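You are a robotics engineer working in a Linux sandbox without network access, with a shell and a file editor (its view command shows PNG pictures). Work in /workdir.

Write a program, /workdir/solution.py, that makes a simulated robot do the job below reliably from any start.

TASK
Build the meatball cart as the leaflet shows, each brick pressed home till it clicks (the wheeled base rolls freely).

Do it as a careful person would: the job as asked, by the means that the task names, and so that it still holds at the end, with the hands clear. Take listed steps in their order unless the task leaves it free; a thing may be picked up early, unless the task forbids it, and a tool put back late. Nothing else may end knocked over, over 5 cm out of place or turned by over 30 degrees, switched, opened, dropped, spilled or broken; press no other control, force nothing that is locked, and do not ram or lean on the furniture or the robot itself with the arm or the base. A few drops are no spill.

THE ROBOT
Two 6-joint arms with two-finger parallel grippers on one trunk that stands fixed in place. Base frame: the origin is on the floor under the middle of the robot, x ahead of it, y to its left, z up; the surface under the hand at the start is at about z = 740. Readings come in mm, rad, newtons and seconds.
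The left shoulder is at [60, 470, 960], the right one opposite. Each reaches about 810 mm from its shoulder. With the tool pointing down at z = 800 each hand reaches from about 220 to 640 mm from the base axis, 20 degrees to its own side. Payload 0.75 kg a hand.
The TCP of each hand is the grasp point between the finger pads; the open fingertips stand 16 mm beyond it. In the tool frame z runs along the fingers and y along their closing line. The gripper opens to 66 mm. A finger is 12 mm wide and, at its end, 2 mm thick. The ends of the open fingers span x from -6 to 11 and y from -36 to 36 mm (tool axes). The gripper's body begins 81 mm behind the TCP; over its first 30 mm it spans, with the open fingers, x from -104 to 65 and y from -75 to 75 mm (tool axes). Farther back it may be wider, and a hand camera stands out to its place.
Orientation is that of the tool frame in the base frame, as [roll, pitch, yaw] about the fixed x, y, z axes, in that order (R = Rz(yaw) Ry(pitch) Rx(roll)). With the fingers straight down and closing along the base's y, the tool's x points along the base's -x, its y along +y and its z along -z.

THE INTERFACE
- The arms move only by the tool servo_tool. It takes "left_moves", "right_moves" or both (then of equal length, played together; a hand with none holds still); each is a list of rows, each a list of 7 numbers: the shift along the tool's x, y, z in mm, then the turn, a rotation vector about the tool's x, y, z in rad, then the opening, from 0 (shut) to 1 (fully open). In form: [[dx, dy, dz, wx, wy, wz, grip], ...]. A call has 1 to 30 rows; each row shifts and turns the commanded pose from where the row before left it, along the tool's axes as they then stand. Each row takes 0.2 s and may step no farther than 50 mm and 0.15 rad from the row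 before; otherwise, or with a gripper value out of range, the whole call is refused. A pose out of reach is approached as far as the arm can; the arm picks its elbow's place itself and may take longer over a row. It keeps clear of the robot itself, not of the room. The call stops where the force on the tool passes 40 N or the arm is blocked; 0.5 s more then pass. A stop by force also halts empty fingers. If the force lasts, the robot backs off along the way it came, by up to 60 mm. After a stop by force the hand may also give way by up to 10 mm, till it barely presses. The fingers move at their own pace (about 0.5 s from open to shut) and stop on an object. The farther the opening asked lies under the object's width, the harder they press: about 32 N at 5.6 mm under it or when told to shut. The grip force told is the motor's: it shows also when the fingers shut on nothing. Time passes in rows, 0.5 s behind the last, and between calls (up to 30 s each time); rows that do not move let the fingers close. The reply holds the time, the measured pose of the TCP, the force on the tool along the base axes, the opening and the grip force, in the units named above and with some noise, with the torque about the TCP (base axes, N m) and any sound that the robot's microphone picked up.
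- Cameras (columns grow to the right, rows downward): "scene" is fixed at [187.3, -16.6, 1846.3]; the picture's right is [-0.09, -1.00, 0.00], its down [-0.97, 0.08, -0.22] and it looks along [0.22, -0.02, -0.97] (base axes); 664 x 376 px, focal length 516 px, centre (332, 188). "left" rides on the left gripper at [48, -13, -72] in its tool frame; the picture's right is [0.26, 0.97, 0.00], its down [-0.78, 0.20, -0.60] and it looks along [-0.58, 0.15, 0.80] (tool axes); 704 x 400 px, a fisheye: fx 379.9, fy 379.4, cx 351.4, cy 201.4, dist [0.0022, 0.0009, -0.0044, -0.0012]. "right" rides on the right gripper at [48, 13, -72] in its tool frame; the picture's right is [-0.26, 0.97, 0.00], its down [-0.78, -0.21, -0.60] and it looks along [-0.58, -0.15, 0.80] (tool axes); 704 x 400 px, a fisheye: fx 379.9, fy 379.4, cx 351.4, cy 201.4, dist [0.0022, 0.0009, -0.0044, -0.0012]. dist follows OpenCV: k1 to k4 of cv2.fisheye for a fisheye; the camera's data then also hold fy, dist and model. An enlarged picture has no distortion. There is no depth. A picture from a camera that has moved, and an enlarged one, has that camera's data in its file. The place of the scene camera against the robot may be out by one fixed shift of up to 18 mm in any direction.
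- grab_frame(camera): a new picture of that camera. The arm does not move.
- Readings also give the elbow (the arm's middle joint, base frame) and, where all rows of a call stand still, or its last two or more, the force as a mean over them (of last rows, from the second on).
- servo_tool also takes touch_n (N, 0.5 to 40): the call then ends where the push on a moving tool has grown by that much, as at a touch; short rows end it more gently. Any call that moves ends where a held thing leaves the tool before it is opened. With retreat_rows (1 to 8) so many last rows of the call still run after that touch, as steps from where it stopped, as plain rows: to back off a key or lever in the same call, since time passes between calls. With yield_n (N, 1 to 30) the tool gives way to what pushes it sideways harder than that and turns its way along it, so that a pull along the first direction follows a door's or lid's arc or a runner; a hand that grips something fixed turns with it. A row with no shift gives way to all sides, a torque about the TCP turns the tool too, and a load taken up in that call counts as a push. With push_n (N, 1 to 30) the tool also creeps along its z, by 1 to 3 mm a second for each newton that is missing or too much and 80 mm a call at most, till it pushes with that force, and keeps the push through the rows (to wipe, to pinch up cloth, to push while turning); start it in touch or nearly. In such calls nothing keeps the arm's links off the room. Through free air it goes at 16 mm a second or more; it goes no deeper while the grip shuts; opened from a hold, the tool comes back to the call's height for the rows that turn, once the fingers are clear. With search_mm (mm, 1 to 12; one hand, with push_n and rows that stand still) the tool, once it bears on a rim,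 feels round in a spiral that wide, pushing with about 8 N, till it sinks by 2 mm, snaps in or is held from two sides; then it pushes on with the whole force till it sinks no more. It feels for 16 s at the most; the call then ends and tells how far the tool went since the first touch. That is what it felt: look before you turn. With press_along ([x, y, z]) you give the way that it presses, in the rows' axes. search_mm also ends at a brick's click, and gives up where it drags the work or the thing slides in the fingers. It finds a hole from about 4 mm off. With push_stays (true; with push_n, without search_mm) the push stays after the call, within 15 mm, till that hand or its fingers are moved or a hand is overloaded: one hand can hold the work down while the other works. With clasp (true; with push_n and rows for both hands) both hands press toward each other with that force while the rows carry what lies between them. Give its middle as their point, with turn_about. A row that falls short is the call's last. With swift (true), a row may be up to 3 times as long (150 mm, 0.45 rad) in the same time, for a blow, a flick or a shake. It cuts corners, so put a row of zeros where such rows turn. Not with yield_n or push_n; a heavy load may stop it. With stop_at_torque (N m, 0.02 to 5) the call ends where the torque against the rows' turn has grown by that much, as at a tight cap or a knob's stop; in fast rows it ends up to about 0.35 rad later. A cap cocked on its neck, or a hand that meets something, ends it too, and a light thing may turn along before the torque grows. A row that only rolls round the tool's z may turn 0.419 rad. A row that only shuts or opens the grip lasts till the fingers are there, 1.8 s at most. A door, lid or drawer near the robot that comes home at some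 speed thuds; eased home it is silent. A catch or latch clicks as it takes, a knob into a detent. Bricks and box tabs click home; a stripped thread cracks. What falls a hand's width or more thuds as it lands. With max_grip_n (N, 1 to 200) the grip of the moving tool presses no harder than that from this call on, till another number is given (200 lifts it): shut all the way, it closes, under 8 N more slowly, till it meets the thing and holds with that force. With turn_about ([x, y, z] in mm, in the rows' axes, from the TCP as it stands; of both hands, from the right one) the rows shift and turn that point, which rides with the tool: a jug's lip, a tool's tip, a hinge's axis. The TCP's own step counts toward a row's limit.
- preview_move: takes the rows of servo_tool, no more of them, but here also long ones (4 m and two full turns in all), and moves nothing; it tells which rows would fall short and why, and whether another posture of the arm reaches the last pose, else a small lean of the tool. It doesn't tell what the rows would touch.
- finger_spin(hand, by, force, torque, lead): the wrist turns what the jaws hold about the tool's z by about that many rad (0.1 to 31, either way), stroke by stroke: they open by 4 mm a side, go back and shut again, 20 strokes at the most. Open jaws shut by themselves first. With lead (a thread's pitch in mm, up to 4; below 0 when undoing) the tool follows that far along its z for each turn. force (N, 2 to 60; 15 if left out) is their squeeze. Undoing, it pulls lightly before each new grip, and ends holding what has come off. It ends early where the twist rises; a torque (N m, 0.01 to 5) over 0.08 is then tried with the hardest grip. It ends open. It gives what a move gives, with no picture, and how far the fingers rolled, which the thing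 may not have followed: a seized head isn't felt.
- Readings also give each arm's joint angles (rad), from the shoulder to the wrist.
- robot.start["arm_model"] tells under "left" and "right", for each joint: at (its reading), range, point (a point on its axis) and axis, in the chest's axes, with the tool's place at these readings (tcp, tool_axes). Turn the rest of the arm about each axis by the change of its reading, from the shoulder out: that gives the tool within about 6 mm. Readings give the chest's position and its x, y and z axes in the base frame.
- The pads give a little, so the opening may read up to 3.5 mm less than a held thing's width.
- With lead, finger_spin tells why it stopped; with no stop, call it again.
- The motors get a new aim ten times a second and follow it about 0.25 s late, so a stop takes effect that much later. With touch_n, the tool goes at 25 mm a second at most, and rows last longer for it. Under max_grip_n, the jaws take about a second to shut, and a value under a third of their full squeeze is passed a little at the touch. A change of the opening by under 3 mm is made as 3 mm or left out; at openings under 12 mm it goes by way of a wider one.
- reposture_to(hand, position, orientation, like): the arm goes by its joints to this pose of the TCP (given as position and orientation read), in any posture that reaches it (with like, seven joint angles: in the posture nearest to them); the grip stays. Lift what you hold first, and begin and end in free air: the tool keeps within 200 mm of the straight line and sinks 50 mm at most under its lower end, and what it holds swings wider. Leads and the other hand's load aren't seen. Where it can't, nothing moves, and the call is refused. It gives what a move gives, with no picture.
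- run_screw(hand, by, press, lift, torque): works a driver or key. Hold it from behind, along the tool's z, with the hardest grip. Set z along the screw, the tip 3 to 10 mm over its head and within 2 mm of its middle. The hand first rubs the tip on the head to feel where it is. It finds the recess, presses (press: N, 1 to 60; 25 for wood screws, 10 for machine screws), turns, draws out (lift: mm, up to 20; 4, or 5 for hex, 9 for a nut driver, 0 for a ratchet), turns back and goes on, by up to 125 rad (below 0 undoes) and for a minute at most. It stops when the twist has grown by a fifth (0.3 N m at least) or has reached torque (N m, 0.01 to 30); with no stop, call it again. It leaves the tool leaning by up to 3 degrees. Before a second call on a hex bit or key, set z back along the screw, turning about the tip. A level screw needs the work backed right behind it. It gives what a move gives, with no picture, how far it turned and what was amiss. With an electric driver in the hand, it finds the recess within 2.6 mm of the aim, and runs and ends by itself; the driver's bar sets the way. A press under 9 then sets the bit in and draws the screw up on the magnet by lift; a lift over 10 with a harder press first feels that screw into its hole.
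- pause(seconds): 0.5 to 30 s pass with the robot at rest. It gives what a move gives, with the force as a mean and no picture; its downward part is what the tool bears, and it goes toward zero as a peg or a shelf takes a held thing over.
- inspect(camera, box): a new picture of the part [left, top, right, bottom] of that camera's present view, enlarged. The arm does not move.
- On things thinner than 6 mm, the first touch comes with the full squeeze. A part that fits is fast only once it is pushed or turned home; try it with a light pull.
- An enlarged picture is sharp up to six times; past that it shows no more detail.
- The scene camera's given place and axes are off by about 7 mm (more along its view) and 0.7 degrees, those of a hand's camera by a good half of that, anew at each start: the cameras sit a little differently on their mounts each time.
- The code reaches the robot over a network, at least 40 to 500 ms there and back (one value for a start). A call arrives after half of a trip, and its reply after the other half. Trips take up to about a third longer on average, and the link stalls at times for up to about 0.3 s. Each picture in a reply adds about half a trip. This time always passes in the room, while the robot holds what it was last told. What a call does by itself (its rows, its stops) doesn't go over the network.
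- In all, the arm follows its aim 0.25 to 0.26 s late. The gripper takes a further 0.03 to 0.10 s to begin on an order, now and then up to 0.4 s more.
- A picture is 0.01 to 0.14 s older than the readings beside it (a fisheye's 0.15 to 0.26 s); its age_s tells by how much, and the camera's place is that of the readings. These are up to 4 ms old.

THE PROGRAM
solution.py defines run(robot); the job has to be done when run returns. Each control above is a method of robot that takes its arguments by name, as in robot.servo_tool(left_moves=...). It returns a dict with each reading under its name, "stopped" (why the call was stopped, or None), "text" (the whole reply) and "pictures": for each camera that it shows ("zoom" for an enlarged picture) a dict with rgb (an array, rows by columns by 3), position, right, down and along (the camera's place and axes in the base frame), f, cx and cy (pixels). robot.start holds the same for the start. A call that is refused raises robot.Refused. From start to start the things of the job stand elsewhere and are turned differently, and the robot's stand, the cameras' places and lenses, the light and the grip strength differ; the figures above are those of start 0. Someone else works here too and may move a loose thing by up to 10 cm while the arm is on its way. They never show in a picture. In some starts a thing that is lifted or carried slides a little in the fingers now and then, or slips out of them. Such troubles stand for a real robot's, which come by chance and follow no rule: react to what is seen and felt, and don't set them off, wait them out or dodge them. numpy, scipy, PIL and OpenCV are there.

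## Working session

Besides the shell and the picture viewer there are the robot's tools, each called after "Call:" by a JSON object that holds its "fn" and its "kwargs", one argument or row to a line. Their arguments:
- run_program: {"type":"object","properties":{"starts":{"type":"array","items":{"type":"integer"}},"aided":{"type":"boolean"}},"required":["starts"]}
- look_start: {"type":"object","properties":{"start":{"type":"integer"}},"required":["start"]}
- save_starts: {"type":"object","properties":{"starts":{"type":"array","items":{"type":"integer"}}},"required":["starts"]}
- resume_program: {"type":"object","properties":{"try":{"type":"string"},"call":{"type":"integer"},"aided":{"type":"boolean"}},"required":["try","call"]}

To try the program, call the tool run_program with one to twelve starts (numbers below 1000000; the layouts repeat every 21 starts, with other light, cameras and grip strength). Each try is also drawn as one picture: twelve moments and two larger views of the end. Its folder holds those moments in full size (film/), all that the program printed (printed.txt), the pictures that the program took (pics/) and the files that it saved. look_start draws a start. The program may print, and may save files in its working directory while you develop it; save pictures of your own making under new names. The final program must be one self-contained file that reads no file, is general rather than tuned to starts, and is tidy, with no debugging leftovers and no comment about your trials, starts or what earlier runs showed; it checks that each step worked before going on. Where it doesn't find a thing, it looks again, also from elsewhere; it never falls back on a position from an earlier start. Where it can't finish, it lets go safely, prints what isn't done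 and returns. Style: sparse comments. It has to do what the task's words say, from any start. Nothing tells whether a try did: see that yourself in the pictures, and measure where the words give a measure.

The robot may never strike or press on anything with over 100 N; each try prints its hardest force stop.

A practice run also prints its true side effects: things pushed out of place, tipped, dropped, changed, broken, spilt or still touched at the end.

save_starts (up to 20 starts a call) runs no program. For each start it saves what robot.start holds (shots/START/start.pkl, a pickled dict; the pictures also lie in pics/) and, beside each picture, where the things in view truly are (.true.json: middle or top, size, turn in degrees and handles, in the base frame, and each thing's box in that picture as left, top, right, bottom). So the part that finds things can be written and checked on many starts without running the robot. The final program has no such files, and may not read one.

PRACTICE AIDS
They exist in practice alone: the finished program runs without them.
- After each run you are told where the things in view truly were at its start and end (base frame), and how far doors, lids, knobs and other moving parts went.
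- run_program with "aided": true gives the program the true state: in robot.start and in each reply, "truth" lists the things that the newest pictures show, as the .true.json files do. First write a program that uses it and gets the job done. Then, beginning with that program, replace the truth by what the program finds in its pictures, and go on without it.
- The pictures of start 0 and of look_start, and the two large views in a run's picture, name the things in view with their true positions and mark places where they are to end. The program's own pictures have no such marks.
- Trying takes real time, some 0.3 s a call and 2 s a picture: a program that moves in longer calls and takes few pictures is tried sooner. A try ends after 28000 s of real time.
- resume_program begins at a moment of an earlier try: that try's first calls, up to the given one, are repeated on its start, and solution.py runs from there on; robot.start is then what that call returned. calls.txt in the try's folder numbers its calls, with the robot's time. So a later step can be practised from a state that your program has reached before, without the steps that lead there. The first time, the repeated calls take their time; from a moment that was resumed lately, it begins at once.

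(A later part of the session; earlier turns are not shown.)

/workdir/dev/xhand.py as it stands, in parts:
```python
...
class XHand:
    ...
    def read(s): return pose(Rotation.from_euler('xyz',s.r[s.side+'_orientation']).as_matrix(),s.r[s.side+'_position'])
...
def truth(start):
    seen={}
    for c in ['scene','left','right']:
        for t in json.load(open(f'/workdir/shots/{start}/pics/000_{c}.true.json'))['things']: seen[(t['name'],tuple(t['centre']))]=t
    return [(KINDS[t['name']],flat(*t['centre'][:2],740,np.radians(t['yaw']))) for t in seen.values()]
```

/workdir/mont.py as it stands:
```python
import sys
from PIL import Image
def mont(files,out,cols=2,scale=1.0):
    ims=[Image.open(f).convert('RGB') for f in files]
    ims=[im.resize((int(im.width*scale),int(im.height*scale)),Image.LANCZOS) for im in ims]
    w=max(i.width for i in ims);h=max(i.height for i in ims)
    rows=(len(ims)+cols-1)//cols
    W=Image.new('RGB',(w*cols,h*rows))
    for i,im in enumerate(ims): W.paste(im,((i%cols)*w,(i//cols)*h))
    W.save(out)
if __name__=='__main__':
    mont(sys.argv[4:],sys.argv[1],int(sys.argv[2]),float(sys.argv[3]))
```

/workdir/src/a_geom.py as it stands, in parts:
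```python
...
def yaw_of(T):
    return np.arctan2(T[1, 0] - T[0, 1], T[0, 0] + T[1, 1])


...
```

```bash
cd /workdir && ls -la . src dev runs && wc -l src/*.py dev/*.py && cat src/a_geom.py src/b_shapes.py
```

```text
.:
total 40
drwxr-xr-x  8 agent agent 4096 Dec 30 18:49 .
drwxr-xr-x 22 root  root  4096 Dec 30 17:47 ..
drwxr-xr-x  3 agent agent 4096 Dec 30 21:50 dev
-rw-r--r--  1 agent agent  531 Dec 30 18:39 mont.py
drwxr-xr-x  2 agent agent 4096 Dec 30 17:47 pics
drwxr-xr-x  7 agent agent 4096 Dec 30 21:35 runs
drwxr-xr-x 22 agent agent 4096 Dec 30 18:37 shots
-rw-r--r--  1 agent agent 1357 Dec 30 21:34 solution.py
drwxr-xr-x  2 agent agent 4096 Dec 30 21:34 src
drwxr-xr-x  3 agent agent 4096 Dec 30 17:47 start0

dev:
total 56
drwxr-xr-x 3 agent agent 4096 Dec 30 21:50 .
drwxr-xr-x 8 agent agent 4096 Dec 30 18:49 ..
drwxr-xr-x 2 agent agent 4096 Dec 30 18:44 __pycache__
-rw-r--r-- 1 agent agent  980 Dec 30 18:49 load.py
-rw-r--r-- 1 agent agent 1347 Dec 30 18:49 t1.py
-rw-r--r-- 1 agent agent 1255 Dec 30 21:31 t2.py
-rw-r--r-- 1 agent agent 3184 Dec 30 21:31 t3.py
-rw-r--r-- 1 agent agent 1554 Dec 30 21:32 t4.py
-rw-r--r-- 1 agent agent 1406 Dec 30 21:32 t5.py
-rw-r--r-- 1 agent agent 2399 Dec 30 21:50 t6.py
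-rw-r--r-- 1 agent agent 1560 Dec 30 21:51 t7.py
-rw-r--r-- 1 agent agent 5177 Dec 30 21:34 xhand.py
-rw-r--r-- 1 agent agent 3312 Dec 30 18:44 xlib.py

runs:
total 28
drwxr-xr-x 7 agent agent 4096 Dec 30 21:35 .
drwxr-xr-x 8 agent agent 4096 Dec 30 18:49 ..
drwxr-xr-x 3 agent agent 4096 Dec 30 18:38 002_start1
drwxr-xr-x 4 agent agent 4096 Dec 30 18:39 003_start0
drwxr-xr-x 4 agent agent 4096 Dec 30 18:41 004_start0
drwxr-xr-x 4 agent agent 4096 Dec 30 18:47 005_start0
drwxr-xr-x 4 agent agent 4096 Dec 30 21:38 006_start18

src:
total 32
drwxr-xr-x 2 agent agent 4096 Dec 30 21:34 .
drwxr-xr-x 8 agent agent 4096 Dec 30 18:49 ..
-rw-r--r-- 1 agent agent 1568 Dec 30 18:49 a_geom.py
-rw-r--r-- 1 agent agent 7634 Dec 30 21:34 b_shapes.py
-rw-r--r-- 1 agent agent 6158 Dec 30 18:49 c_vision.py
-rw-r--r-- 1 agent agent 3198 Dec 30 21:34 d_arm.py
   75 src/a_geom.py
  156 src/b_shapes.py
  123 src/c_vision.py
   76 src/d_arm.py
   18 dev/load.py
   25 dev/t1.py
   22 dev/t2.py
   61 dev/t3.py
   25 dev/t4.py
   19 dev/t5.py
   36 dev/t6.py
   21 dev/t7.py
   77 dev/xhand.py
   65 dev/xlib.py
  799 total
"""Builds the meatball cart of the leaflet from the loose bricks on the table."""
import itertools

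import cv2
import numpy as np
from scipy.optimize import least_squares, linear_sum_assignment
from scipy.spatial import ConvexHull
from scipy.spatial.transform import Rotation

EX, EY, EZ = np.eye(3)


# ---------------------------------------------------------------- poses

def rot(vector):
    return cv2.Rodrigues(np.asarray(vector, float))[0]


def rotvec(R):
    return Rotation.from_matrix(R).as_rotvec()


def pose(R=np.eye(3), p=(0, 0, 0)):
    T = np.eye(4)
    T[:3, :3], T[:3, 3] = R, p
    return T


def shift(x=0.0, y=0.0, z=0.0):
    return pose(p=(x, y, z))


def flat(x, y, z, yaw):
    return pose(rot(EZ * yaw), (x, y, z))


def inv(T):
    return pose(T[:3, :3].T, -T[:3, :3].T @ T[:3, 3])


def apply(T, points):
    return np.asarray(points, float) @ T[:3, :3].T + T[:3, 3]


def twist(T):
    return np.r_[T[:3, 3], rotvec(T[:3, :3])]


def from_twist(v):
    return pose(rot(v[3:]), v[:3])


def yaw_of(T):
    return np.arctan2(T[1, 0] - T[0, 1], T[0, 0] + T[1, 1])


def tilt_of(T):
    return np.arccos(np.clip(T[2, 2], -1, 1))


def unit(v):
    return v / (np.linalg.norm(v, axis=-1, keepdims=True) + 1e-12)


def wrap(angle, period=2 * np.pi):
    return (angle + period / 2) % period - period / 2


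def box_corners(x0, x1, y0, y1, z0, z1):
    return np.array(list(itertools.product((x0, x1), (y0, y1), (z0, z1))), float)


def circle(n):
    a = (np.arange(n) + 0.5) * 2 * np.pi / n
    return np.c_[np.cos(a), np.sin(a), np.zeros(n)]


# ---------------------------------------------------------------- the parts

PITCH, BRICK, PLATE, PLAY = 16.0, 19.2, 6.4, 0.2
STUD_R, HOLE_R, STUD_H = 4.7, 2.75, 4.3
DECK, WHEEL_R, AXLE = 31.6, 14.5, 49.0
EDGE, HOLE, RIM, FOOT = range(4)


class Shape:
    """Convex solids and upright cylinders, with samples along their edges."""

    def __init__(self):
        self.hulls, self.planes = [], []
        self.cylinders = np.zeros((0, 5))
        self.points, self.tangents = np.zeros((0, 3)), np.zeros((0, 3))
        self.kinds = np.zeros(0, int)

    def add_edge(self, points, tangents, kind=EDGE):
        self.points = np.vstack([self.points, points])
        self.tangents = np.vstack([self.tangents, np.broadcast_to(tangents, np.shape(points))])
        self.kinds = np.r_[self.kinds, np.full(len(points), kind)]

    def add_line(self, a, b, kind=EDGE):
        a, b = np.array(a, float), np.array(b, float)
        n = max(2, int(np.linalg.norm(b - a) / 1.6))
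        self.add_edge(a + np.outer((np.arange(n) + 1) / (n + 1), b - a), unit(b - a), kind)

    def add_ring(self, centre, radius, kind, n=12):
        self.add_edge(centre + radius * circle(n), np.cross(EZ, circle(n)), kind)

    def add_hull(self, corners):
        self.hulls.append(np.array(corners, float))
        self.planes.append(np.unique(ConvexHull(corners).equations.round(5), axis=0))

    def add_prism(self, outline, half_width):
        """A convex outline of (x, z) points, drawn out along y."""
        self.add_hull([(x, y, z) for x, z in outline for y in (-half_width, half_width)])
        floor = min(z for _, z in outline)
        for (x0, z0), (x1, z1) in zip(outline, outline[1:] + outline[:1]):
            self.add_line((x0, -half_width, z0), (x0, half_width, z0), FOOT if z0 == floor else EDGE)
            for y in (-half_width, half_width):
                self.add_line((x0, y, z0), (x1, y, z1), FOOT if z0 == z1 == floor else EDGE)

    def add_box(self, nx, ny, z0, z1):
        a = nx * PITCH / 2 - PLAY
        self.add_prism([(-a, z0), (a, z0), (a, z1), (-a, z1)], ny * PITCH / 2 - PLAY)

    def add_studs(self, nx, ny, z, x0=0.0):
        for i, j in itertools.product(range(nx), range(ny)):
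            x, y = x0 + (i - (nx - 1) / 2) * PITCH, (j - (ny - 1) / 2) * PITCH
            self.cylinders = np.vstack([self.cylinders, (x, y, STUD_R, z, z + STUD_H)])
            self.add_ring((x, y, z + STUD_H), HOLE_R, HOLE)
            self.add_ring((x, y, z + STUD_H), STUD_R, RIM)

    def add_shape(self, other, T):
        for corners in other.hulls:
            self.add_hull(apply(T, corners))
        c = other.cylinders.copy()
        c[:, :2] = c[:, :2] @ T[:2, :2].T + T[:2, 3]
        c[:, 3:] += T[2, 3]
        self.cylinders = np.vstack([self.cylinders, c])
        self.points = np.vstack([self.points, apply(T, other.points)])
        self.tangents = np.vstack([self.tangents, other.tangents @ T[:3, :3].T])
        self.kinds = np.r_[self.kinds, other.kinds]

    def hides(self, eye, points, grow=-0.12):
        """Which points lie behind the solids, as seen from the eye."""
        ray = points - eye
        hidden = np.zeros(len(points), bool)
        with np.errstate(divide="ignore", invalid="ignore"):
            for planes in self.planes:
                slope = ray @ planes[:, :3].T
                t = (grow - planes[:, :3] @ eye - planes[:, 3]) / np.where(slope == 0, 1e-12, slope)
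                enter = np.where(slope < 0, t, 0).max(1)
                hidden |= enter < np.where(slope >= 0, t, 1).min(1).clip(max=1)
            if len(self.cylinders):
                c = self.cylinders
                off = eye[:2] - c[:, :2]
                a = (ray[:, :2] ** 2).sum(1)[:, None]
                b = ray[:, :2] @ off.T
                root = np.sqrt(b * b - a * ((off ** 2).sum(1) - (c[:, 2] + grow) ** 2))
                t0, t1 = (c[:, 3] - grow - eye[2]) / ray[:, 2:], (c[:, 4] + grow - eye[2]) / ray[:, 2:]
                enter = np.maximum((-b - root) / a, np.minimum(t0, t1)).clip(min=0)
                leave = np.minimum((-b + root) / a, np.maximum(t0, t1)).clip(max=1)
                hidden |= (enter < leave).any(1)
        return hidden

    def edges(self, eye):
        """The edge samples that face the eye, with the flanks of round bodies."""
        points, tangents, kinds = [self.points], [self.tangents], [self.kinds]
        for x, y, r, z0, z1 in self.cylinders[self.cylinders[:, 2] > STUD_R + 1]:
            d = eye[:2] - (x, y)
            if np.linalg.norm(d) > r + 1:
                z = np.linspace(z0 + 1, z1 - 1, 11)
                for side in (-1, 1):
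                    a = np.arctan2(d[1], d[0]) + side * np.arccos(r / np.linalg.norm(d))
                    points.append(np.outer(z, EZ) + (x + r * np.cos(a), y + r * np.sin(a), 0))
                    tangents.append(np.tile(EZ, (len(z), 1)))
                    kinds.append(np.full(len(z), EDGE))
        points, tangents, kinds = np.vstack(points), np.vstack(tangents), np.concatenate(kinds)
        seen = ~self.hides(eye, points)
        return points[seen], tangents[seen], kinds[seen]

    def solids(self):
        ring = circle(20)
        tubes = [np.vstack([ring * r + (x, y, z0), ring * r + (x, y, z1)]) for x, y, r, z0, z1 in self.cylinders]
        return self.hulls + tubes


class Kind:
    """A sort of part; its frame lies in the middle of its underside, x along nx."""

    def __init__(self, name, colour, form, nx, ny, height):
        self.name, self.colour, self.form = name, colour, form
        self.nx, self.ny, self.height = nx, ny, height
        self.half = np.array([nx, ny]) * PITCH / 2 - PLAY
        self.period = 2 * np.pi if form == "slope" else np.pi / 2 if nx == ny else np.pi
        self.shape = shape = Shape()
        a, b = self.half
        if form == "round":
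            shape.cylinders = np.array([(0, 0, a, 0, height)])
            shape.add_ring((0, 0, height), a, EDGE, 24 * nx)
            shape.add_ring((0, 0, 0), a, FOOT, 24 * nx)
        elif form == "slope":
            shape.add_prism([(-a, 0), (a, 0), (a, 3.4), (-8, height), (-a, height)], b)
        elif form == "base":
            shape.add_box(nx, ny, height - PLATE, height)
            tyre = WHEEL_R * circle(16)[:, [0, 2, 1]]
            for x, side in itertools.product((-AXLE, AXLE), (-1, 1)):
                shape.add_hull(np.vstack([tyre + (x, side * y, WHEEL_R) for y in (33, 45)]))
        else:
            shape.add_box(nx, ny, 0, height)
        if form == "slope":
            shape.add_studs(1, ny, height, -PITCH)
        else:
            shape.add_studs(nx, ny, height)


BASE = Kind("wheeled base", "dark", "base", 8, 4, DECK)
BLUE = Kind("blue 2x4 brick", "blue", "box", 4, 2, BRICK)
BAR = Kind("white 1x4 brick", "white", "box", 4, 1, BRICK)
GREEN = Kind("green round brick", "green", "round", 2, 2, BRICK)
COUNTER = Kind("yellow 3x4 plate", "yellow", "box", 4, 3, PLATE)
GREY = Kind("grey round brick", "grey", "round", 2, 2, BRICK)
LID = Kind("black 2x2 plate", "black", "box", 2, 2, PLATE)
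BOWLS = Kind("white round brick", "white", "round", 2, 2, BRICK)
ORANGE = Kind("orange 2x2 brick", "orange", "box", 2, 2, BRICK)
CHILLI = Kind("red 1x1 round brick", "red", "round", 1, 1, BRICK)
SOY = Kind("brown 1x1 round brick", "brown", "round", 1, 1, BRICK)
WINDOW = Kind("window frame", "white", "window", 4, 1, 2 * BRICK)
ROOF = Kind("red 2x8 plate", "red", "box", 8, 2, PLATE)
RIDGE = Kind("white 2x2 brick", "white", "box", 2, 2, BRICK)
SLOPE = Kind("red sloped brick", "red", "slope", 3, 2, BRICK)
LAMP = Kind("yellow round brick", "yellow", "round", 2, 2, BRICK)
```

```bash
cd /workdir && cat src/c_vision.py src/d_arm.py
```

```text
# ---------------------------------------------------------------- fitting shapes to pictures

class Picture:
    """An enlarged, undistorted picture; T is the camera's pose as the robot reads it."""

    def __init__(self, data):
        self.rgb = np.ascontiguousarray(data["rgb"], np.uint8)
        self.f, self.centre = data["f"], np.array([data["cx"], data["cy"]]) - 0.5
        self.size = np.array(self.rgb.shape[1::-1])
        u, _, v = np.linalg.svd(np.column_stack([data["right"], data["down"], data["along"]]))
        self.T = pose(u @ v, data["position"])
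        self._slopes = {}

    def project(self, points):
        return points[..., :2] / np.maximum(points[..., 2:], 1.0) * self.f + self.centre

    def rays(self, pixels):
        xy = (np.asarray(pixels, float) - self.centre) / self.f
        return np.concatenate([xy, np.ones_like(xy[..., :1])], -1)

    def inside(self, pixels, margin=0):
        return ((pixels > margin) & (pixels < self.size - 1 - margin)).all(-1)

    def slopes(self, blur):
        """Gradients of the log colours along columns and rows."""
        if blur not in self._slopes:
            image = cv2.GaussianBlur(np.log(self.rgb.astype(np.float32) + 25), (0, 0), blur)
            self._slopes[blur] = [cv2.Sobel(image, -1, *d, scale=blur / 8) for d in ((1, 0), (0, 1))]
        return self._slopes[blur]

    def normals(self, points, tangents):
        d = tangents[..., :2] * points[..., 2:] - points[..., :2] * tangents[..., 2:]
        return unit(np.stack([-d[..., 1], d[..., 0]], -1))

    def response(self, pixels, normals, holes, blur):
        """Edge strength across the normals; a stud's hole counts only if it is dark inside."""
        where = np.ascontiguousarray(pixels, np.float32)
        gx, gy = (cv2.remap(g, where, None, cv2.INTER_LINEAR) for g in self.slopes(blur))
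        n = normals.astype(np.float32)
        across = gx * n[..., :1] + gy * n[..., 1:]
        along = gy * n[..., :1] - gx * n[..., 1:]
        size = np.sqrt(np.einsum("...i,...i", across, across) / 3)
        stray = np.sqrt(np.einsum("...i,...i", along, along) / 3)
        return np.maximum(size - 0.7 * stray, 0) * np.where(holes & (across @ np.ones(3, np.float32) < 0), 0, 1)


def visible_edges(pic, shape, T, blockers=()):
    """Edge samples of a shape at pose T (camera frame) that nothing covers."""
    points, tangents, kinds = shape.edges(inv(T)[:3, 3])
    cam = apply(T, points)
    keep = (cam[:, 2] > 20) & pic.inside(pic.project(cam), 3)
    keep &= np.linalg.norm(np.cross(unit(cam), tangents @ T[:3, :3].T), axis=1) > 0.15
    for other, at, grow in blockers:
        back = inv(at)
        keep[keep] = ~other.hides(back[:3, 3], apply(back, cam[keep]), grow)
    return points[keep], tangents[keep], kinds[keep]


WEIGHT = np.array([1.0, 1.0, 0.35, 0.35])
CONTRAST = 0.025


def score_poses(pic, edges, poses, blur, most=220):
    """How well the edge samples meet the picture's edges, for each of many poses."""
    pick = np.flatnonzero(edges[2] <= HOLE)
    pick = pick[np.unique(np.linspace(0, len(pick) - 1, most).astype(int))]
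    points, tangents, kinds = (a[pick] for a in edges)
    scores = []
    for chunk in np.array_split(np.asarray(poses, np.float32), len(poses) // 1500 + 1):
        turn = chunk[:, :3, :3].transpose(0, 2, 1)
        cam = points.astype(np.float32) @ turn + chunk[:, None, :3, 3]
        normals = pic.normals(cam, tangents.astype(np.float32) @ turn)
        r = pic.response(pic.project(cam), normals, kinds == HOLE, blur)
        scores.append((r / (r + 2 * CONTRAST)).mean(1))
    return np.concatenate(scores)


class Fit:
    def __init__(self, T, support=0.0, count=0, cover=None):
        self.T, self.support, self.count = T, support, count
        self.cover = np.eye(6) * 1e4 if cover is None else cover


def refine(pic, shape, T, blockers=(), prior=None, sigma=(20, 20, 20, 0.2, 0.2, 0.2), reach=(1.6, 1.0, 0.6, 0.4)):
    """Moves the shape onto the edges within reach (mm). sigma is the trust in the prior, in the shape's axes."""
    prior = T if prior is None else prior
    stiff = np.diag(1 / np.square(sigma, dtype=float))
    fit = Fit(T)
    for span in reach:
        points, tangents, kinds = visible_edges(pic, shape, T, blockers)
        if len(points) < 12:
            return Fit(T)
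        cam = apply(T, points)
        scale = pic.f / np.median(cam[:, 2])
        width = max(2.5, span * scale)
        steps = np.linspace(-width, width, 2 * int(min(width * 1.5, 14)) + 1)
        pixels, normals = pic.project(cam), pic.normals(cam, tangents @ T[:3, :3].T)
        r = pic.response(pixels[:, None] + normals[:, None] * steps[:, None], normals[:, None],
                         (kinds == HOLE)[:, None], 1.6 if width > 8 else 1.0)
        low, mid, high = r[:, :-2], r[:, 1:-1], r[:, 2:]
        strength = np.where((mid > low) & (mid >= high), mid ** 2 / (mid ** 2 + CONTRAST ** 2), 0)
        offsets = steps[1:-1] + (steps[1] - steps[0]) * ((high - low) / (4 * mid - 2 * low - 2 * high + 1e-9)).clip(-1, 1)
        rank = strength * np.sqrt(mid)
        rows = np.arange(len(points))
        for soft in (0.7, 0.5, 0.35, 0.25):
            tolerance = max(0.8, soft * width)
            cam = apply(T, points)
            miss = offsets - ((pic.project(cam) - pixels) * normals).sum(1)[:, None]
            best = (rank / (1 + (miss / tolerance) ** 2)).argmax(1)
            miss, sure = miss[rows, best], strength[rows, best]
            weight = WEIGHT[kinds] * sure / (1 + (miss / tolerance) ** 2) ** 2
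            lever = np.c_[normals, -(normals * cam[:, :2]).sum(1) / cam[:, 2]] * (pic.f / cam[:, 2:]) @ T[:3, :3]
            A = np.c_[lever, np.cross(points, lever)]
            H = A.T @ (A * weight[:, None]) / 4 + stiff
            step = np.linalg.solve(H, A.T @ (weight * miss) / 4 - stiff @ twist(inv(prior) @ T))
            T = T @ from_twist(step)
        main = kinds <= HOLE
        met = (sure * (np.abs(miss) < max(1.0, 0.25 * scale)))[main]
        fit = Fit(T, met.sum() / max(main.sum(), 1), int(met.sum()), np.linalg.inv(H))
        fit.detail = points, kinds, miss, sure, lever
    return fit


# ---------------------------------------------------------------- the arms

TABLE = 740.0
OPEN = 66.0
TIPS = shift(4.5, 0, 14.5)
DOWN = rot(EY * np.pi)


def finger_corners(opening, side, length):
    """One finger as a wedge, in the frame of the fingertips."""
    return np.array([(x, side * (opening / 2 + y), -d) for d in (0, length)
                     for x in (5 + 0.183 * d, -5 - 0.371 * d) for y in (0.102 * d, 1.7 + 0.4625 * d)])


def finger_shape(opening):
    shape = Shape()
    for side in (-1, 1):
        c = finger_corners(opening, side, 72)
        shape.add_hull(c)
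        for a, b, part in ((0, 2, 1), (0, 2, 1), (2, 6, 0.55), (1, 5, 0.3)):
            shape.add_line(c[a], c[a] + (c[b] - c[a]) * part)
    return shape


class Arm:
    """Kinematics in six angles: azimuth, shoulder, elbow, forearm roll, wrist pitch, tool roll."""

    def __init__(self, model, chest):
        shoulder, elbow, wrist = (np.array(model["point"][i]) for i in (1, 3, 5))
        self.shoulder = shoulder + chest
        self.lengths = [np.linalg.norm(b - a) for a, b in
                        ((shoulder, elbow), (elbow, wrist), (wrist, np.array(model["tcp"])))]

    def chain(self, q):
        """The tool's pose, and each joint's axis and place."""
        R, p, axes, places = np.eye(3), self.shoulder, [], []
        for angle, axis, length in zip(q, (EZ, EY, EY, EZ, EY, EZ), (0, *self.lengths[:2], 0, self.lengths[2], 0)):
            axes.append(R @ axis)
            places.append(p)
            R = R @ rot(axis * angle)
            p = p + R[:, 2] * length
        return pose(R, p), np.array(axes), np.array(places)

    def wrist(self, T):
        return T[:3, 3] - self.lengths[2] * T[:3, 2] - self.shoulder

    def angles(self, T):
        w, (a, b, _) = self.wrist(T), self.lengths
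        bend = np.arccos(np.clip((w @ w - a * a - b * b) / (2 * a * b), -1, 1))
        lean = np.arctan2(np.hypot(w[0], w[1]), w[2]) - np.arctan2(b * np.sin(bend), a + b * np.cos(bend))
        azimuth = np.arctan2(w[1], w[0])
        M = (rot(EZ * azimuth) @ rot(EY * (lean + bend))).T @ T[:3, :3]
        return np.array([azimuth, lean, bend, np.arctan2(M[1, 2], M[0, 2]),
                         np.arccos(np.clip(M[2, 2], -1, 1)), np.arctan2(M[2, 1], -M[2, 0])])

    def reaches(self, T, reach=578.0):
        q = self.angles(T)
        return (150 < np.linalg.norm(self.wrist(T)) < reach and q[1] < 1.36
                and abs(q[3]) < 1.6 and 0.2 < q[4] < 2.1 and abs(q[5]) < 2.9)

    def polar(self, T):
        """Azimuth, radius and height of the tool, its tilt and its roll: for smooth travel."""
        d = T[:3, 3] - self.shoulder
        azimuth = np.arctan2(d[1], d[0])
        R = rot(-EZ * azimuth) @ T[:3, :3]
        axis = np.cross(-EZ, R[:, 2])
        tilt = unit(axis) * np.arccos(np.clip(-R[2, 2], -1, 1))
        roll = self.angles(T)[5]
        roll += wrap(yaw_of((rot(tilt) @ DOWN).T @ R) - roll)
        return np.array([azimuth, np.hypot(d[0], d[1]), d[2], tilt[0], tilt[1], roll])

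    def from_polar(self, v):
        turn = rot(EZ * v[0])
        return pose(turn @ rot((v[3], v[4], 0)) @ DOWN @ rot(EZ * v[5]), self.shoulder + turn @ (v[1], 0, v[2]))
```

```bash
cd /workdir && cat dev/load.py dev/xhand.py solution.py; cat dev/t7.py
```

```text
import glob,os,pickle,time,json
for _f in sorted(glob.glob('/workdir/src/*.py')):
    exec(compile(open(_f).read(),_f,'exec'),globals())
np.set_printoptions(precision=2,suppress=True,linewidth=200)
def overlay(pic,items,scale=1.0,crop=None):
    im=pic.rgb.copy()
    if scale!=1: im=cv2.resize(im,None,fx=scale,fy=scale,interpolation=cv2.INTER_CUBIC)
    for it in items:
        shape,T=it[:2]; bl=it[2] if len(it)>2 else ()
        P,t,k=visible_edges(pic,shape,T,bl)
        for (u,v),kk in zip(pic.project(apply(T,P)),k):
            cv2.circle(im,(int(((u+.5)*scale-.5)*16),int(((v+.5)*scale-.5)*16)),14,[(0,255,0),(255,0,255),(0,255,255),(255,255,0)][kk],-1,cv2.LINE_AA,4)
    return im
def sheet(ims,out,cols=3):
    h=max(i.shape[0] for i in ims);w=max(i.shape[1] for i in ims)
    W=np.zeros((h*((len(ims)+cols-1)//cols),w*cols,3),np.uint8)
    for n,i in enumerate(ims): W[n//cols*h:n//cols*h+i.shape[0],n%cols*w:n%cols*w+i.shape[1]]=i
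    cv2.imwrite(out,W[:,:,::-1])
def rows_between(A,B,step=45,turn=0.14):
    w=rotvec(A[:3,:3].T@B[:3,:3]);d=B[:3,3]-A[:3,3]
    n=int(max(1,np.ceil(np.linalg.norm(d)/step),np.ceil(np.linalg.norm(w)/turn)))
    return [pose(A[:3,:3]@rot(w*t),A[:3,3]+d*t) for t in np.arange(1,n+1)/n]
LOG=[]
class XHand:
    def __init__(s,robot,side):
        s.robot,s.side=robot,side;s.r=robot.start
        st=robot.start if 'arm_model' in robot.start else pickle.load(open('/workdir/shots/0/start.pkl','rb'))
        s.arm=Arm(st['arm_model'][side],np.array(st['chest position']))
        s.aim=s.read;s.grip=min(1,s.r[side+'_opening']/66);s.fingers=None;s.C=[];s.fix=np.eye(4)
    @property
    def read(s): return pose(Rotation.from_euler('xyz',s.r[s.side+'_orientation']).as_matrix(),s.r[s.side+'_position'])
    @property
    def opening(s): return s.r[s.side+'_opening']
    @property
    def force(s): return np.array(s.r[s.side+'_contact_force'])
    def play(s,Ts,grip=None,**k):
        if grip is not None: s.grip=grip
        rows=[]
        for T in Ts:
            rows.append([float(x) for x in [*twist(inv(s.aim)@T),s.grip]]);s.aim=T
        for i in range(0,len(rows),30):
            s.r=s.robot.servo_tool(**{s.side+'_moves':rows[i:i+30]},**k)
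            if s.r['stopped']: print('STOP',s.r['stopped']);break
        if s.r['stopped'] or 'push_n' in k: s.aim=s.read
        LOG.append(dict(kind='move',h=s.side,cmd=s.aim.copy(),opt=k,r={a:b for a,b in s.r.items() if a!='pictures'}))
        extra={a:b for a,b in s.r.items() if not a.startswith(('left','right','chest')) and a not in('text','time','truth','pictures','stopped')}
        if extra: print('   EXTRA',extra)
        return s.r
    def go(s,T,still=0,step=45,**k): return s.play(rows_between(s.aim,T,step)+[T]*still,**k)
    def travel(s,T,still=1,**k):
        a,b=s.arm.polar(s.aim),s.arm.polar(T);n=1
        while True:
            Ts=[s.arm.from_polar(a+(b-a)*t) for t in np.arange(n+1)/n]
            d=np.array([twist(inv(A)@B) for A,B in zip(Ts,Ts[1:])])
            if np.linalg.norm(d[:,:3],axis=1).max()<46 and np.linalg.norm(d[:,3:],axis=1).max()<.145: break
            n+=1
        return s.play(Ts[1:]+[T]*still,**k)
    def err(s,T):
        X=s.read;return np.r_[T[:3,3]-X[:3,3],np.degrees(rotvec(T[:3,:3]@X[:3,:3].T))]
    def settle(s,T,tol=(.5,.5,.8,.4,.4,.3),n=6,gain=1.0):
        for i in range(n):
            e=s.err(T);print('   settle',i,e)
            if (np.abs(e)<tol).all(): break
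            dq=s.arm.angles(T)-s.arm.angles(s.read)
            s.go(s.arm.chain(s.arm.angles(s.aim)+gain*dq)[0])
    def pic(s,box=(150,0,550,400),tag=''):
        p=s.robot.inspect(camera=s.side,box=list(box))['pictures']['zoom']
        LOG.append(dict(kind='pic',h=s.side,tag=tag,pic=p,r={a:b for a,b in s.r.items() if a!='pictures'}))
        P=Picture(p);s.C.append(twist(inv(s.read)@P.T));P.read=P.T@inv(from_twist(np.mean(s.C,0)));P.opening=s.opening
        return P
    def calibrate(s,pic):
        T0=inv(pic.T)@s.read@TIPS;S=finger_shape(s.opening);e=(S.points,S.tangents,S.kinds)
        S.planes=[]
        g=np.arange(-13.5,13.6,1.5)
        H=np.array([T0@shift(x,y,z) for x in g for y in g for z in g]);sc=score_poses(pic,e,H,3.0)
        f=max((refine(pic,S,H[i],prior=T0,sigma=(9,9,9,.01,.01,.01),reach=(2,1.6,1,.6,.4)) for i in np.argsort(-sc)[:5]),key=lambda f:f.support)
        s.fingers=f.T;print('fingers',f.support,twist(inv(T0)@f.T))
    def cam(s,pic): return s.fix@pic.read@TIPS@inv(s.fingers)
    def block(s,pic): return [(finger_shape(pic.opening),s.fingers,0.6)]
    def find(s,pic,shape,W,span=20,zs=(-10,0,10),ya=(-.08,-.04,0,.04,.08),extra=(),top=20,step=2):
        T=inv(s.cam(pic))@W;bl=s.block(pic)+list(extra)
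        e=visible_edges(pic,shape,T,bl);ray=unit(inv(T)[:3,3]-[0,0,top]);g=np.arange(-span,span+.1,step)
        H=np.array([T@flat(x+ray[0]*z,y+ray[1]*z,ray[2]*z,a) for x in g for y in g for z in zs for a in ya])
        sc=score_poses(pic,e,H,3.0,150)
        fits=[refine(pic,shape,H[i],bl,prior=H[i],sigma=(9,9,9,.05,.05,.1),reach=(2.5,2,1.6,1,.6,.4)) for i in np.argsort(-sc)[:5]]
        f=max(fits,key=lambda f:f.count);LOG[-1].setdefault('fits',[]).append((f.T,f.support,f.cover))
        print('   find',round(f.support,2),f.count,(s.cam(pic)@f.T)[:3,3],np.degrees(rotvec((s.cam(pic)@f.T)[:3,:3]@W[:3,:3].T)))
        return f
def save_log(**k): pickle.dump(dict(log=LOG,**k),open('log.pkl','wb'))
KINDS={'dark grey wheeled base':BASE,'blue two-by-four brick':BLUE,'white one-by-four brick':BAR,'light green round brick':GREEN,'yellow three-by-four building plate':COUNTER,'grey round brick':GREY,'black two-by-two building plate':LID,'orange two-by-two brick':ORANGE,'white round brick':BOWLS,'red round brick':CHILLI,'brown round brick':SOY,'white one-by-four window frame':WINDOW,'red two-by-eight building plate':ROOF,'red two-by-three sloped brick':SLOPE}
def truth(start):
    seen={}
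    for c in ['scene','left','right']:
        for t in json.load(open(f'/workdir/shots/{start}/pics/000_{c}.true.json'))['things']: seen[(t['name'],tuple(t['centre']))]=t
    return [(KINDS[t['name']],flat(*t['centre'][:2],740,np.radians(t['yaw']))) for t in seen.values()]
exec(open('/workdir/dev/load.py').read()); exec(open('/workdir/dev/xhand.py').read())
def run(robot):
    try: main(robot)
    finally: save_log(fingers={h.side:h.fingers for h in H})
H=[]
def main(robot):
    L,R=XHand(robot,'left'),XHand(robot,'right');H.extend([L,R])
    tr=truth(18)
    rng=np.random.default_rng(1)
    R.travel(R.arm.from_polar([-.2,380,0,0,0,0]))
    for h in (L,R):
        h.calibrate(h.pic(tag='fingers'))
        for n,(k,W) in enumerate(tr):
            d=W[:2,3]-h.arm.shoulder[:2]
            if np.linalg.norm(d)>(600 if h is L else 520): continue
            for rep in range(10 if k is BASE else 3):
                for tries in range(200):
                    az=np.arctan2(d[1],d[0])
                    X=h.arm.from_polar([az,400,0,rng.normal(0,.15),-abs(rng.normal(0,.25))+.05,rng.uniform(-1.6,1.6)])
                    look=X[:3,:3]@unit(np.array([-.36,0,.93]))
                    p=W[:3,3]+[0,0,k.height]-look*rng.uniform(135,190)
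                    X[:3,3]=p-X[:3,:3]@[48,0,-72]
                    if h.arm.reaches(X) and X[2,3]>820 and X[0,3]>250: break
                else: continue
                h.travel(X,still=3)
                pic=h.pic(tag=f'{n}')
                print(h.side,k.name);h.find(pic,k.shape,W,top=k.height,span=26)
        h.travel(h.arm.from_polar([.2 if h is L else -.2,380,0,0,0,0]))
src=open('/workdir/dev/t6.py').read().split("    for name,use in")[0]
src+='''
    qm=np.mean([o[3] for o in O],0)
    for name,use in dict(off=[0,0,0,0,0],grav=[1,0,0,0,0],lag=[0,1,0,0,0],tool=[0,0,1,0,0],base=[0,0,0,1,0],gain=[0,0,0,0,1],gainbase=[0,0,0,1,1],gaingrav=[1,0,0,0,1],all=[1,1,1,1,1]).items():
        def res(x,raw=False):
            r=[]
            for (n,k,W,q,T,cov,lag),g in zip(O,G):
                dq=x[:6]+use[0]*x[6:12]*g+use[1]*x[12:18]*np.tanh(lag/.002)+use[4]*x[30:36]*(q-qm)
                X=shift(*arm.shoulder)@from_twist(use[3]*x[24:30])@shift(*-arm.shoulder)@arm.chain(q+dq)[0]@TIPS@from_twist(use[2]*x[18:24])@T
                p=x[36+3*ids.index(n):][:3]
                e=twist(inv(W@flat(p[0],p[1],0,p[2]))@X)
                if k.nx==1: e[5]=0
                r.append(e if raw else np.linalg.solve(np.linalg.cholesky(cov*.3+np.diag([.3,.3,.3,.001,.001,.001])**2),e))
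            if raw: return np.array(r)
            return np.r_[np.concatenate(r),x[:6]/.08,x[6:12]/.02,x[12:18]/.01,x[18:21]/1,x[21:24]/.01,x[24:27]/5,x[27:30]/.01,x[30:36]/.02,x[36:]/np.tile([.4,.4,.007],len(ids))]
        x=np.zeros(36+3*len(ids))
        for it in range(3):
            r=res(x);Jm=np.array([(res(x+1e-5*e)-r)/1e-5 for e in np.eye(len(x))]).T;x=x-np.linalg.lstsq(Jm,r,rcond=None)[0]
        print(h,name,len(O),'cost',round((res(x)**2).sum()/2),'rms',res(x,True).std(0)*[1,1,1,57,57,57]);print('    ',x[:6]*1e3,*[x[6*i+6:6*i+12]*(1e3 if i not in(2,3) else np.array([1,1,1,1e3,1e3,1e3])) for i in range(5) if use[i]])
'''
exec(src)
```

```bash
cd /workdir && python3 mont.py /tmp/leaf.png 2 1.0 runs/003_start0/pics/00[2-7]_zoom.png && ls runs/006_start18 runs/006_start18/pics | head -30; ls shots/18 shots/18/pics; cat runs/006_start18/calls.txt | head -20
```

```text
runs/006_start18:
calls.txt
film
film.png
log.pkl
pics
printed.txt
solution.py

runs/006_start18/pics:
000_left.json
000_left.png
000_right.json
000_right.png
000_scene.json
000_scene.png
002_zoom.json
002_zoom.png
005_zoom.json
005_zoom.png
007_zoom.json
007_zoom.png
010_zoom.json
010_zoom.png
012_zoom.json
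012_zoom.png
015_zoom.json
015_zoom.png
017_zoom.json
017_zoom.png
shots/18:
pics
start.pkl

shots/18/pics:
000_left.json
000_left.png
000_left.true.json
000_right.json
000_right.png
000_right.true.json
000_scene.json
000_scene.png
000_scene.true.json
1 3.4 s servo_tool
2 3.4 s inspect
3 5.8 s servo_tool
4 5.8 s inspect
5 10.7 s servo_tool
6 10.7 s inspect
7 12.7 s servo_tool
8 12.7 s inspect
9 16.5 s servo_tool
10 16.5 s inspect
11 18.7 s servo_tool
12 18.7 s inspect
13 21.7 s servo_tool
14 21.8 s inspect
15 24.3 s servo_tool
16 24.4 s inspect
17 28.1 s servo_tool
18 28.2 s inspect
19 33.3 s servo_tool
20 33.4 s inspect
```

View /tmp/leaf.png

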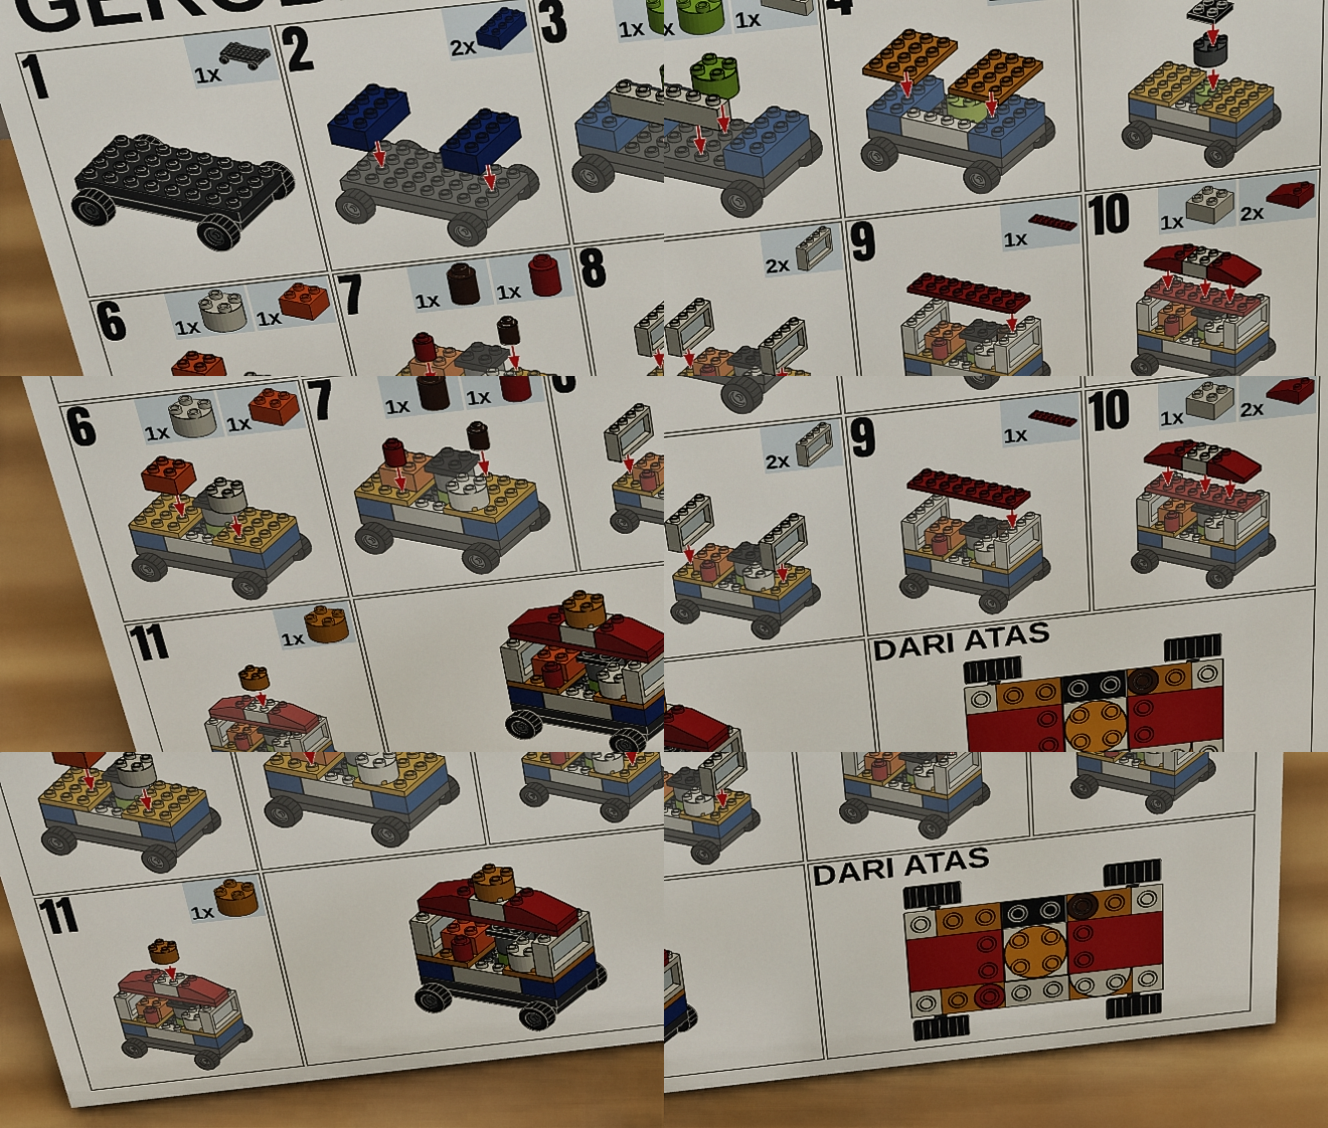

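```bash
cd /workdir && cat > dev/t8.py <<'E'
exec(open('/workdir/dev/load.py').read()); exec(open('/workdir/dev/xhand.py').read())
for k,W in truth(18): print(k.name,W[:2,3],round(np.degrees(yaw_of(W))), round(np.hypot(W[0,3]-60,W[1,3]-470)))
im=cv2.imread('/workdir/shots/18/pics/000_scene.png');cv2.imwrite('/tmp/s.png',cv2.resize(im,None,fx=2,fy=2,interpolation=cv2.INTER_CUBIC))
print(open('/workdir/shots/18/pics/000_scene.true.json').read()[:900])
E
python3 dev/t8.py; tail -5 runs/006_start18/printed.txt
```

```text
wheeled base [407. 156.] -76 468
blue 2x4 brick [271.  44.] 149 475
blue 2x4 brick [455. 454.] -25 395
white 1x4 brick [503. 316.] 105 469
green round brick [288. -22.] 113 542
yellow 3x4 plate [ 324. -352.] 168 863
yellow 3x4 plate [343. 586.] -101 306
grey round brick [ 534. -186.] -175 809
black 2x2 plate [ 391. -226.] 134 771
orange 2x2 brick [543.  17.] -99 662
white round brick [ 459. -264.] -68 835
red 1x1 round brick [418. 557.] -128 368
brown 1x1 round brick [305. 189.] 147 373
window frame [434. 335.] -12 398
window frame [ 239. -362.] -46 851
red 2x8 plate [408. -44.] -60 621
{"time_s": 0.0, "things": [{"name": "dark grey wheeled base", "centre": [407.0, 156.0, 758.0], "size": [128.0, 90.0, 36.0], "yaw": -76.0, "tilt": 0, "foot_top_z": [740.0, 776.0], "box": [298, 124, 356, 161]}, {"name": "blue two-by-four brick", "centre": [271.0, 44.0, 752.0], "size": [64.0, 32.0, 23.0], "yaw": 149.0, "tilt": 0, "foot_top_z": [740.0, 763.0], "box": [330, 202, 360, 228]}, {"name": "blue two-by-four brick", "centre": [455.0, 454.0, 752.0], "size": [64.0, 32.0, 23.0], "yaw": -25.0, "tilt": 0, "foot_top_z": [740.0, 763.0], "box": [212, 62, 241, 89]}, {"name": "white one-by-four brick", "centre": [503.0, 316.0, 752.0], "size": [64.0, 16.0, 23.0], "yaw": 105.0, "tilt":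 0, "foot_top_z": [740.0, 763.0], "box": [272, 76, 299, 89]}, {"name": "light green round brick", "centre": [288.0, -22.0, 752.0], "size": [32.0, 32.0, 23.0], "yaw": 113.0, "tilt": 0, "foot_top_z": [740.0, 763.0], 
   find 0.81 172 [ 237.68 -370.2   738.94] [-2.07  0.19  1.98]
right window frame
   find 0.78 165 [ 236.39 -370.76  738.58] [-2.09  0.29  1.93]
right window frame
   find 0.81 169 [ 237.74 -369.63  738.86] [-2.04  0.2   1.94]
```

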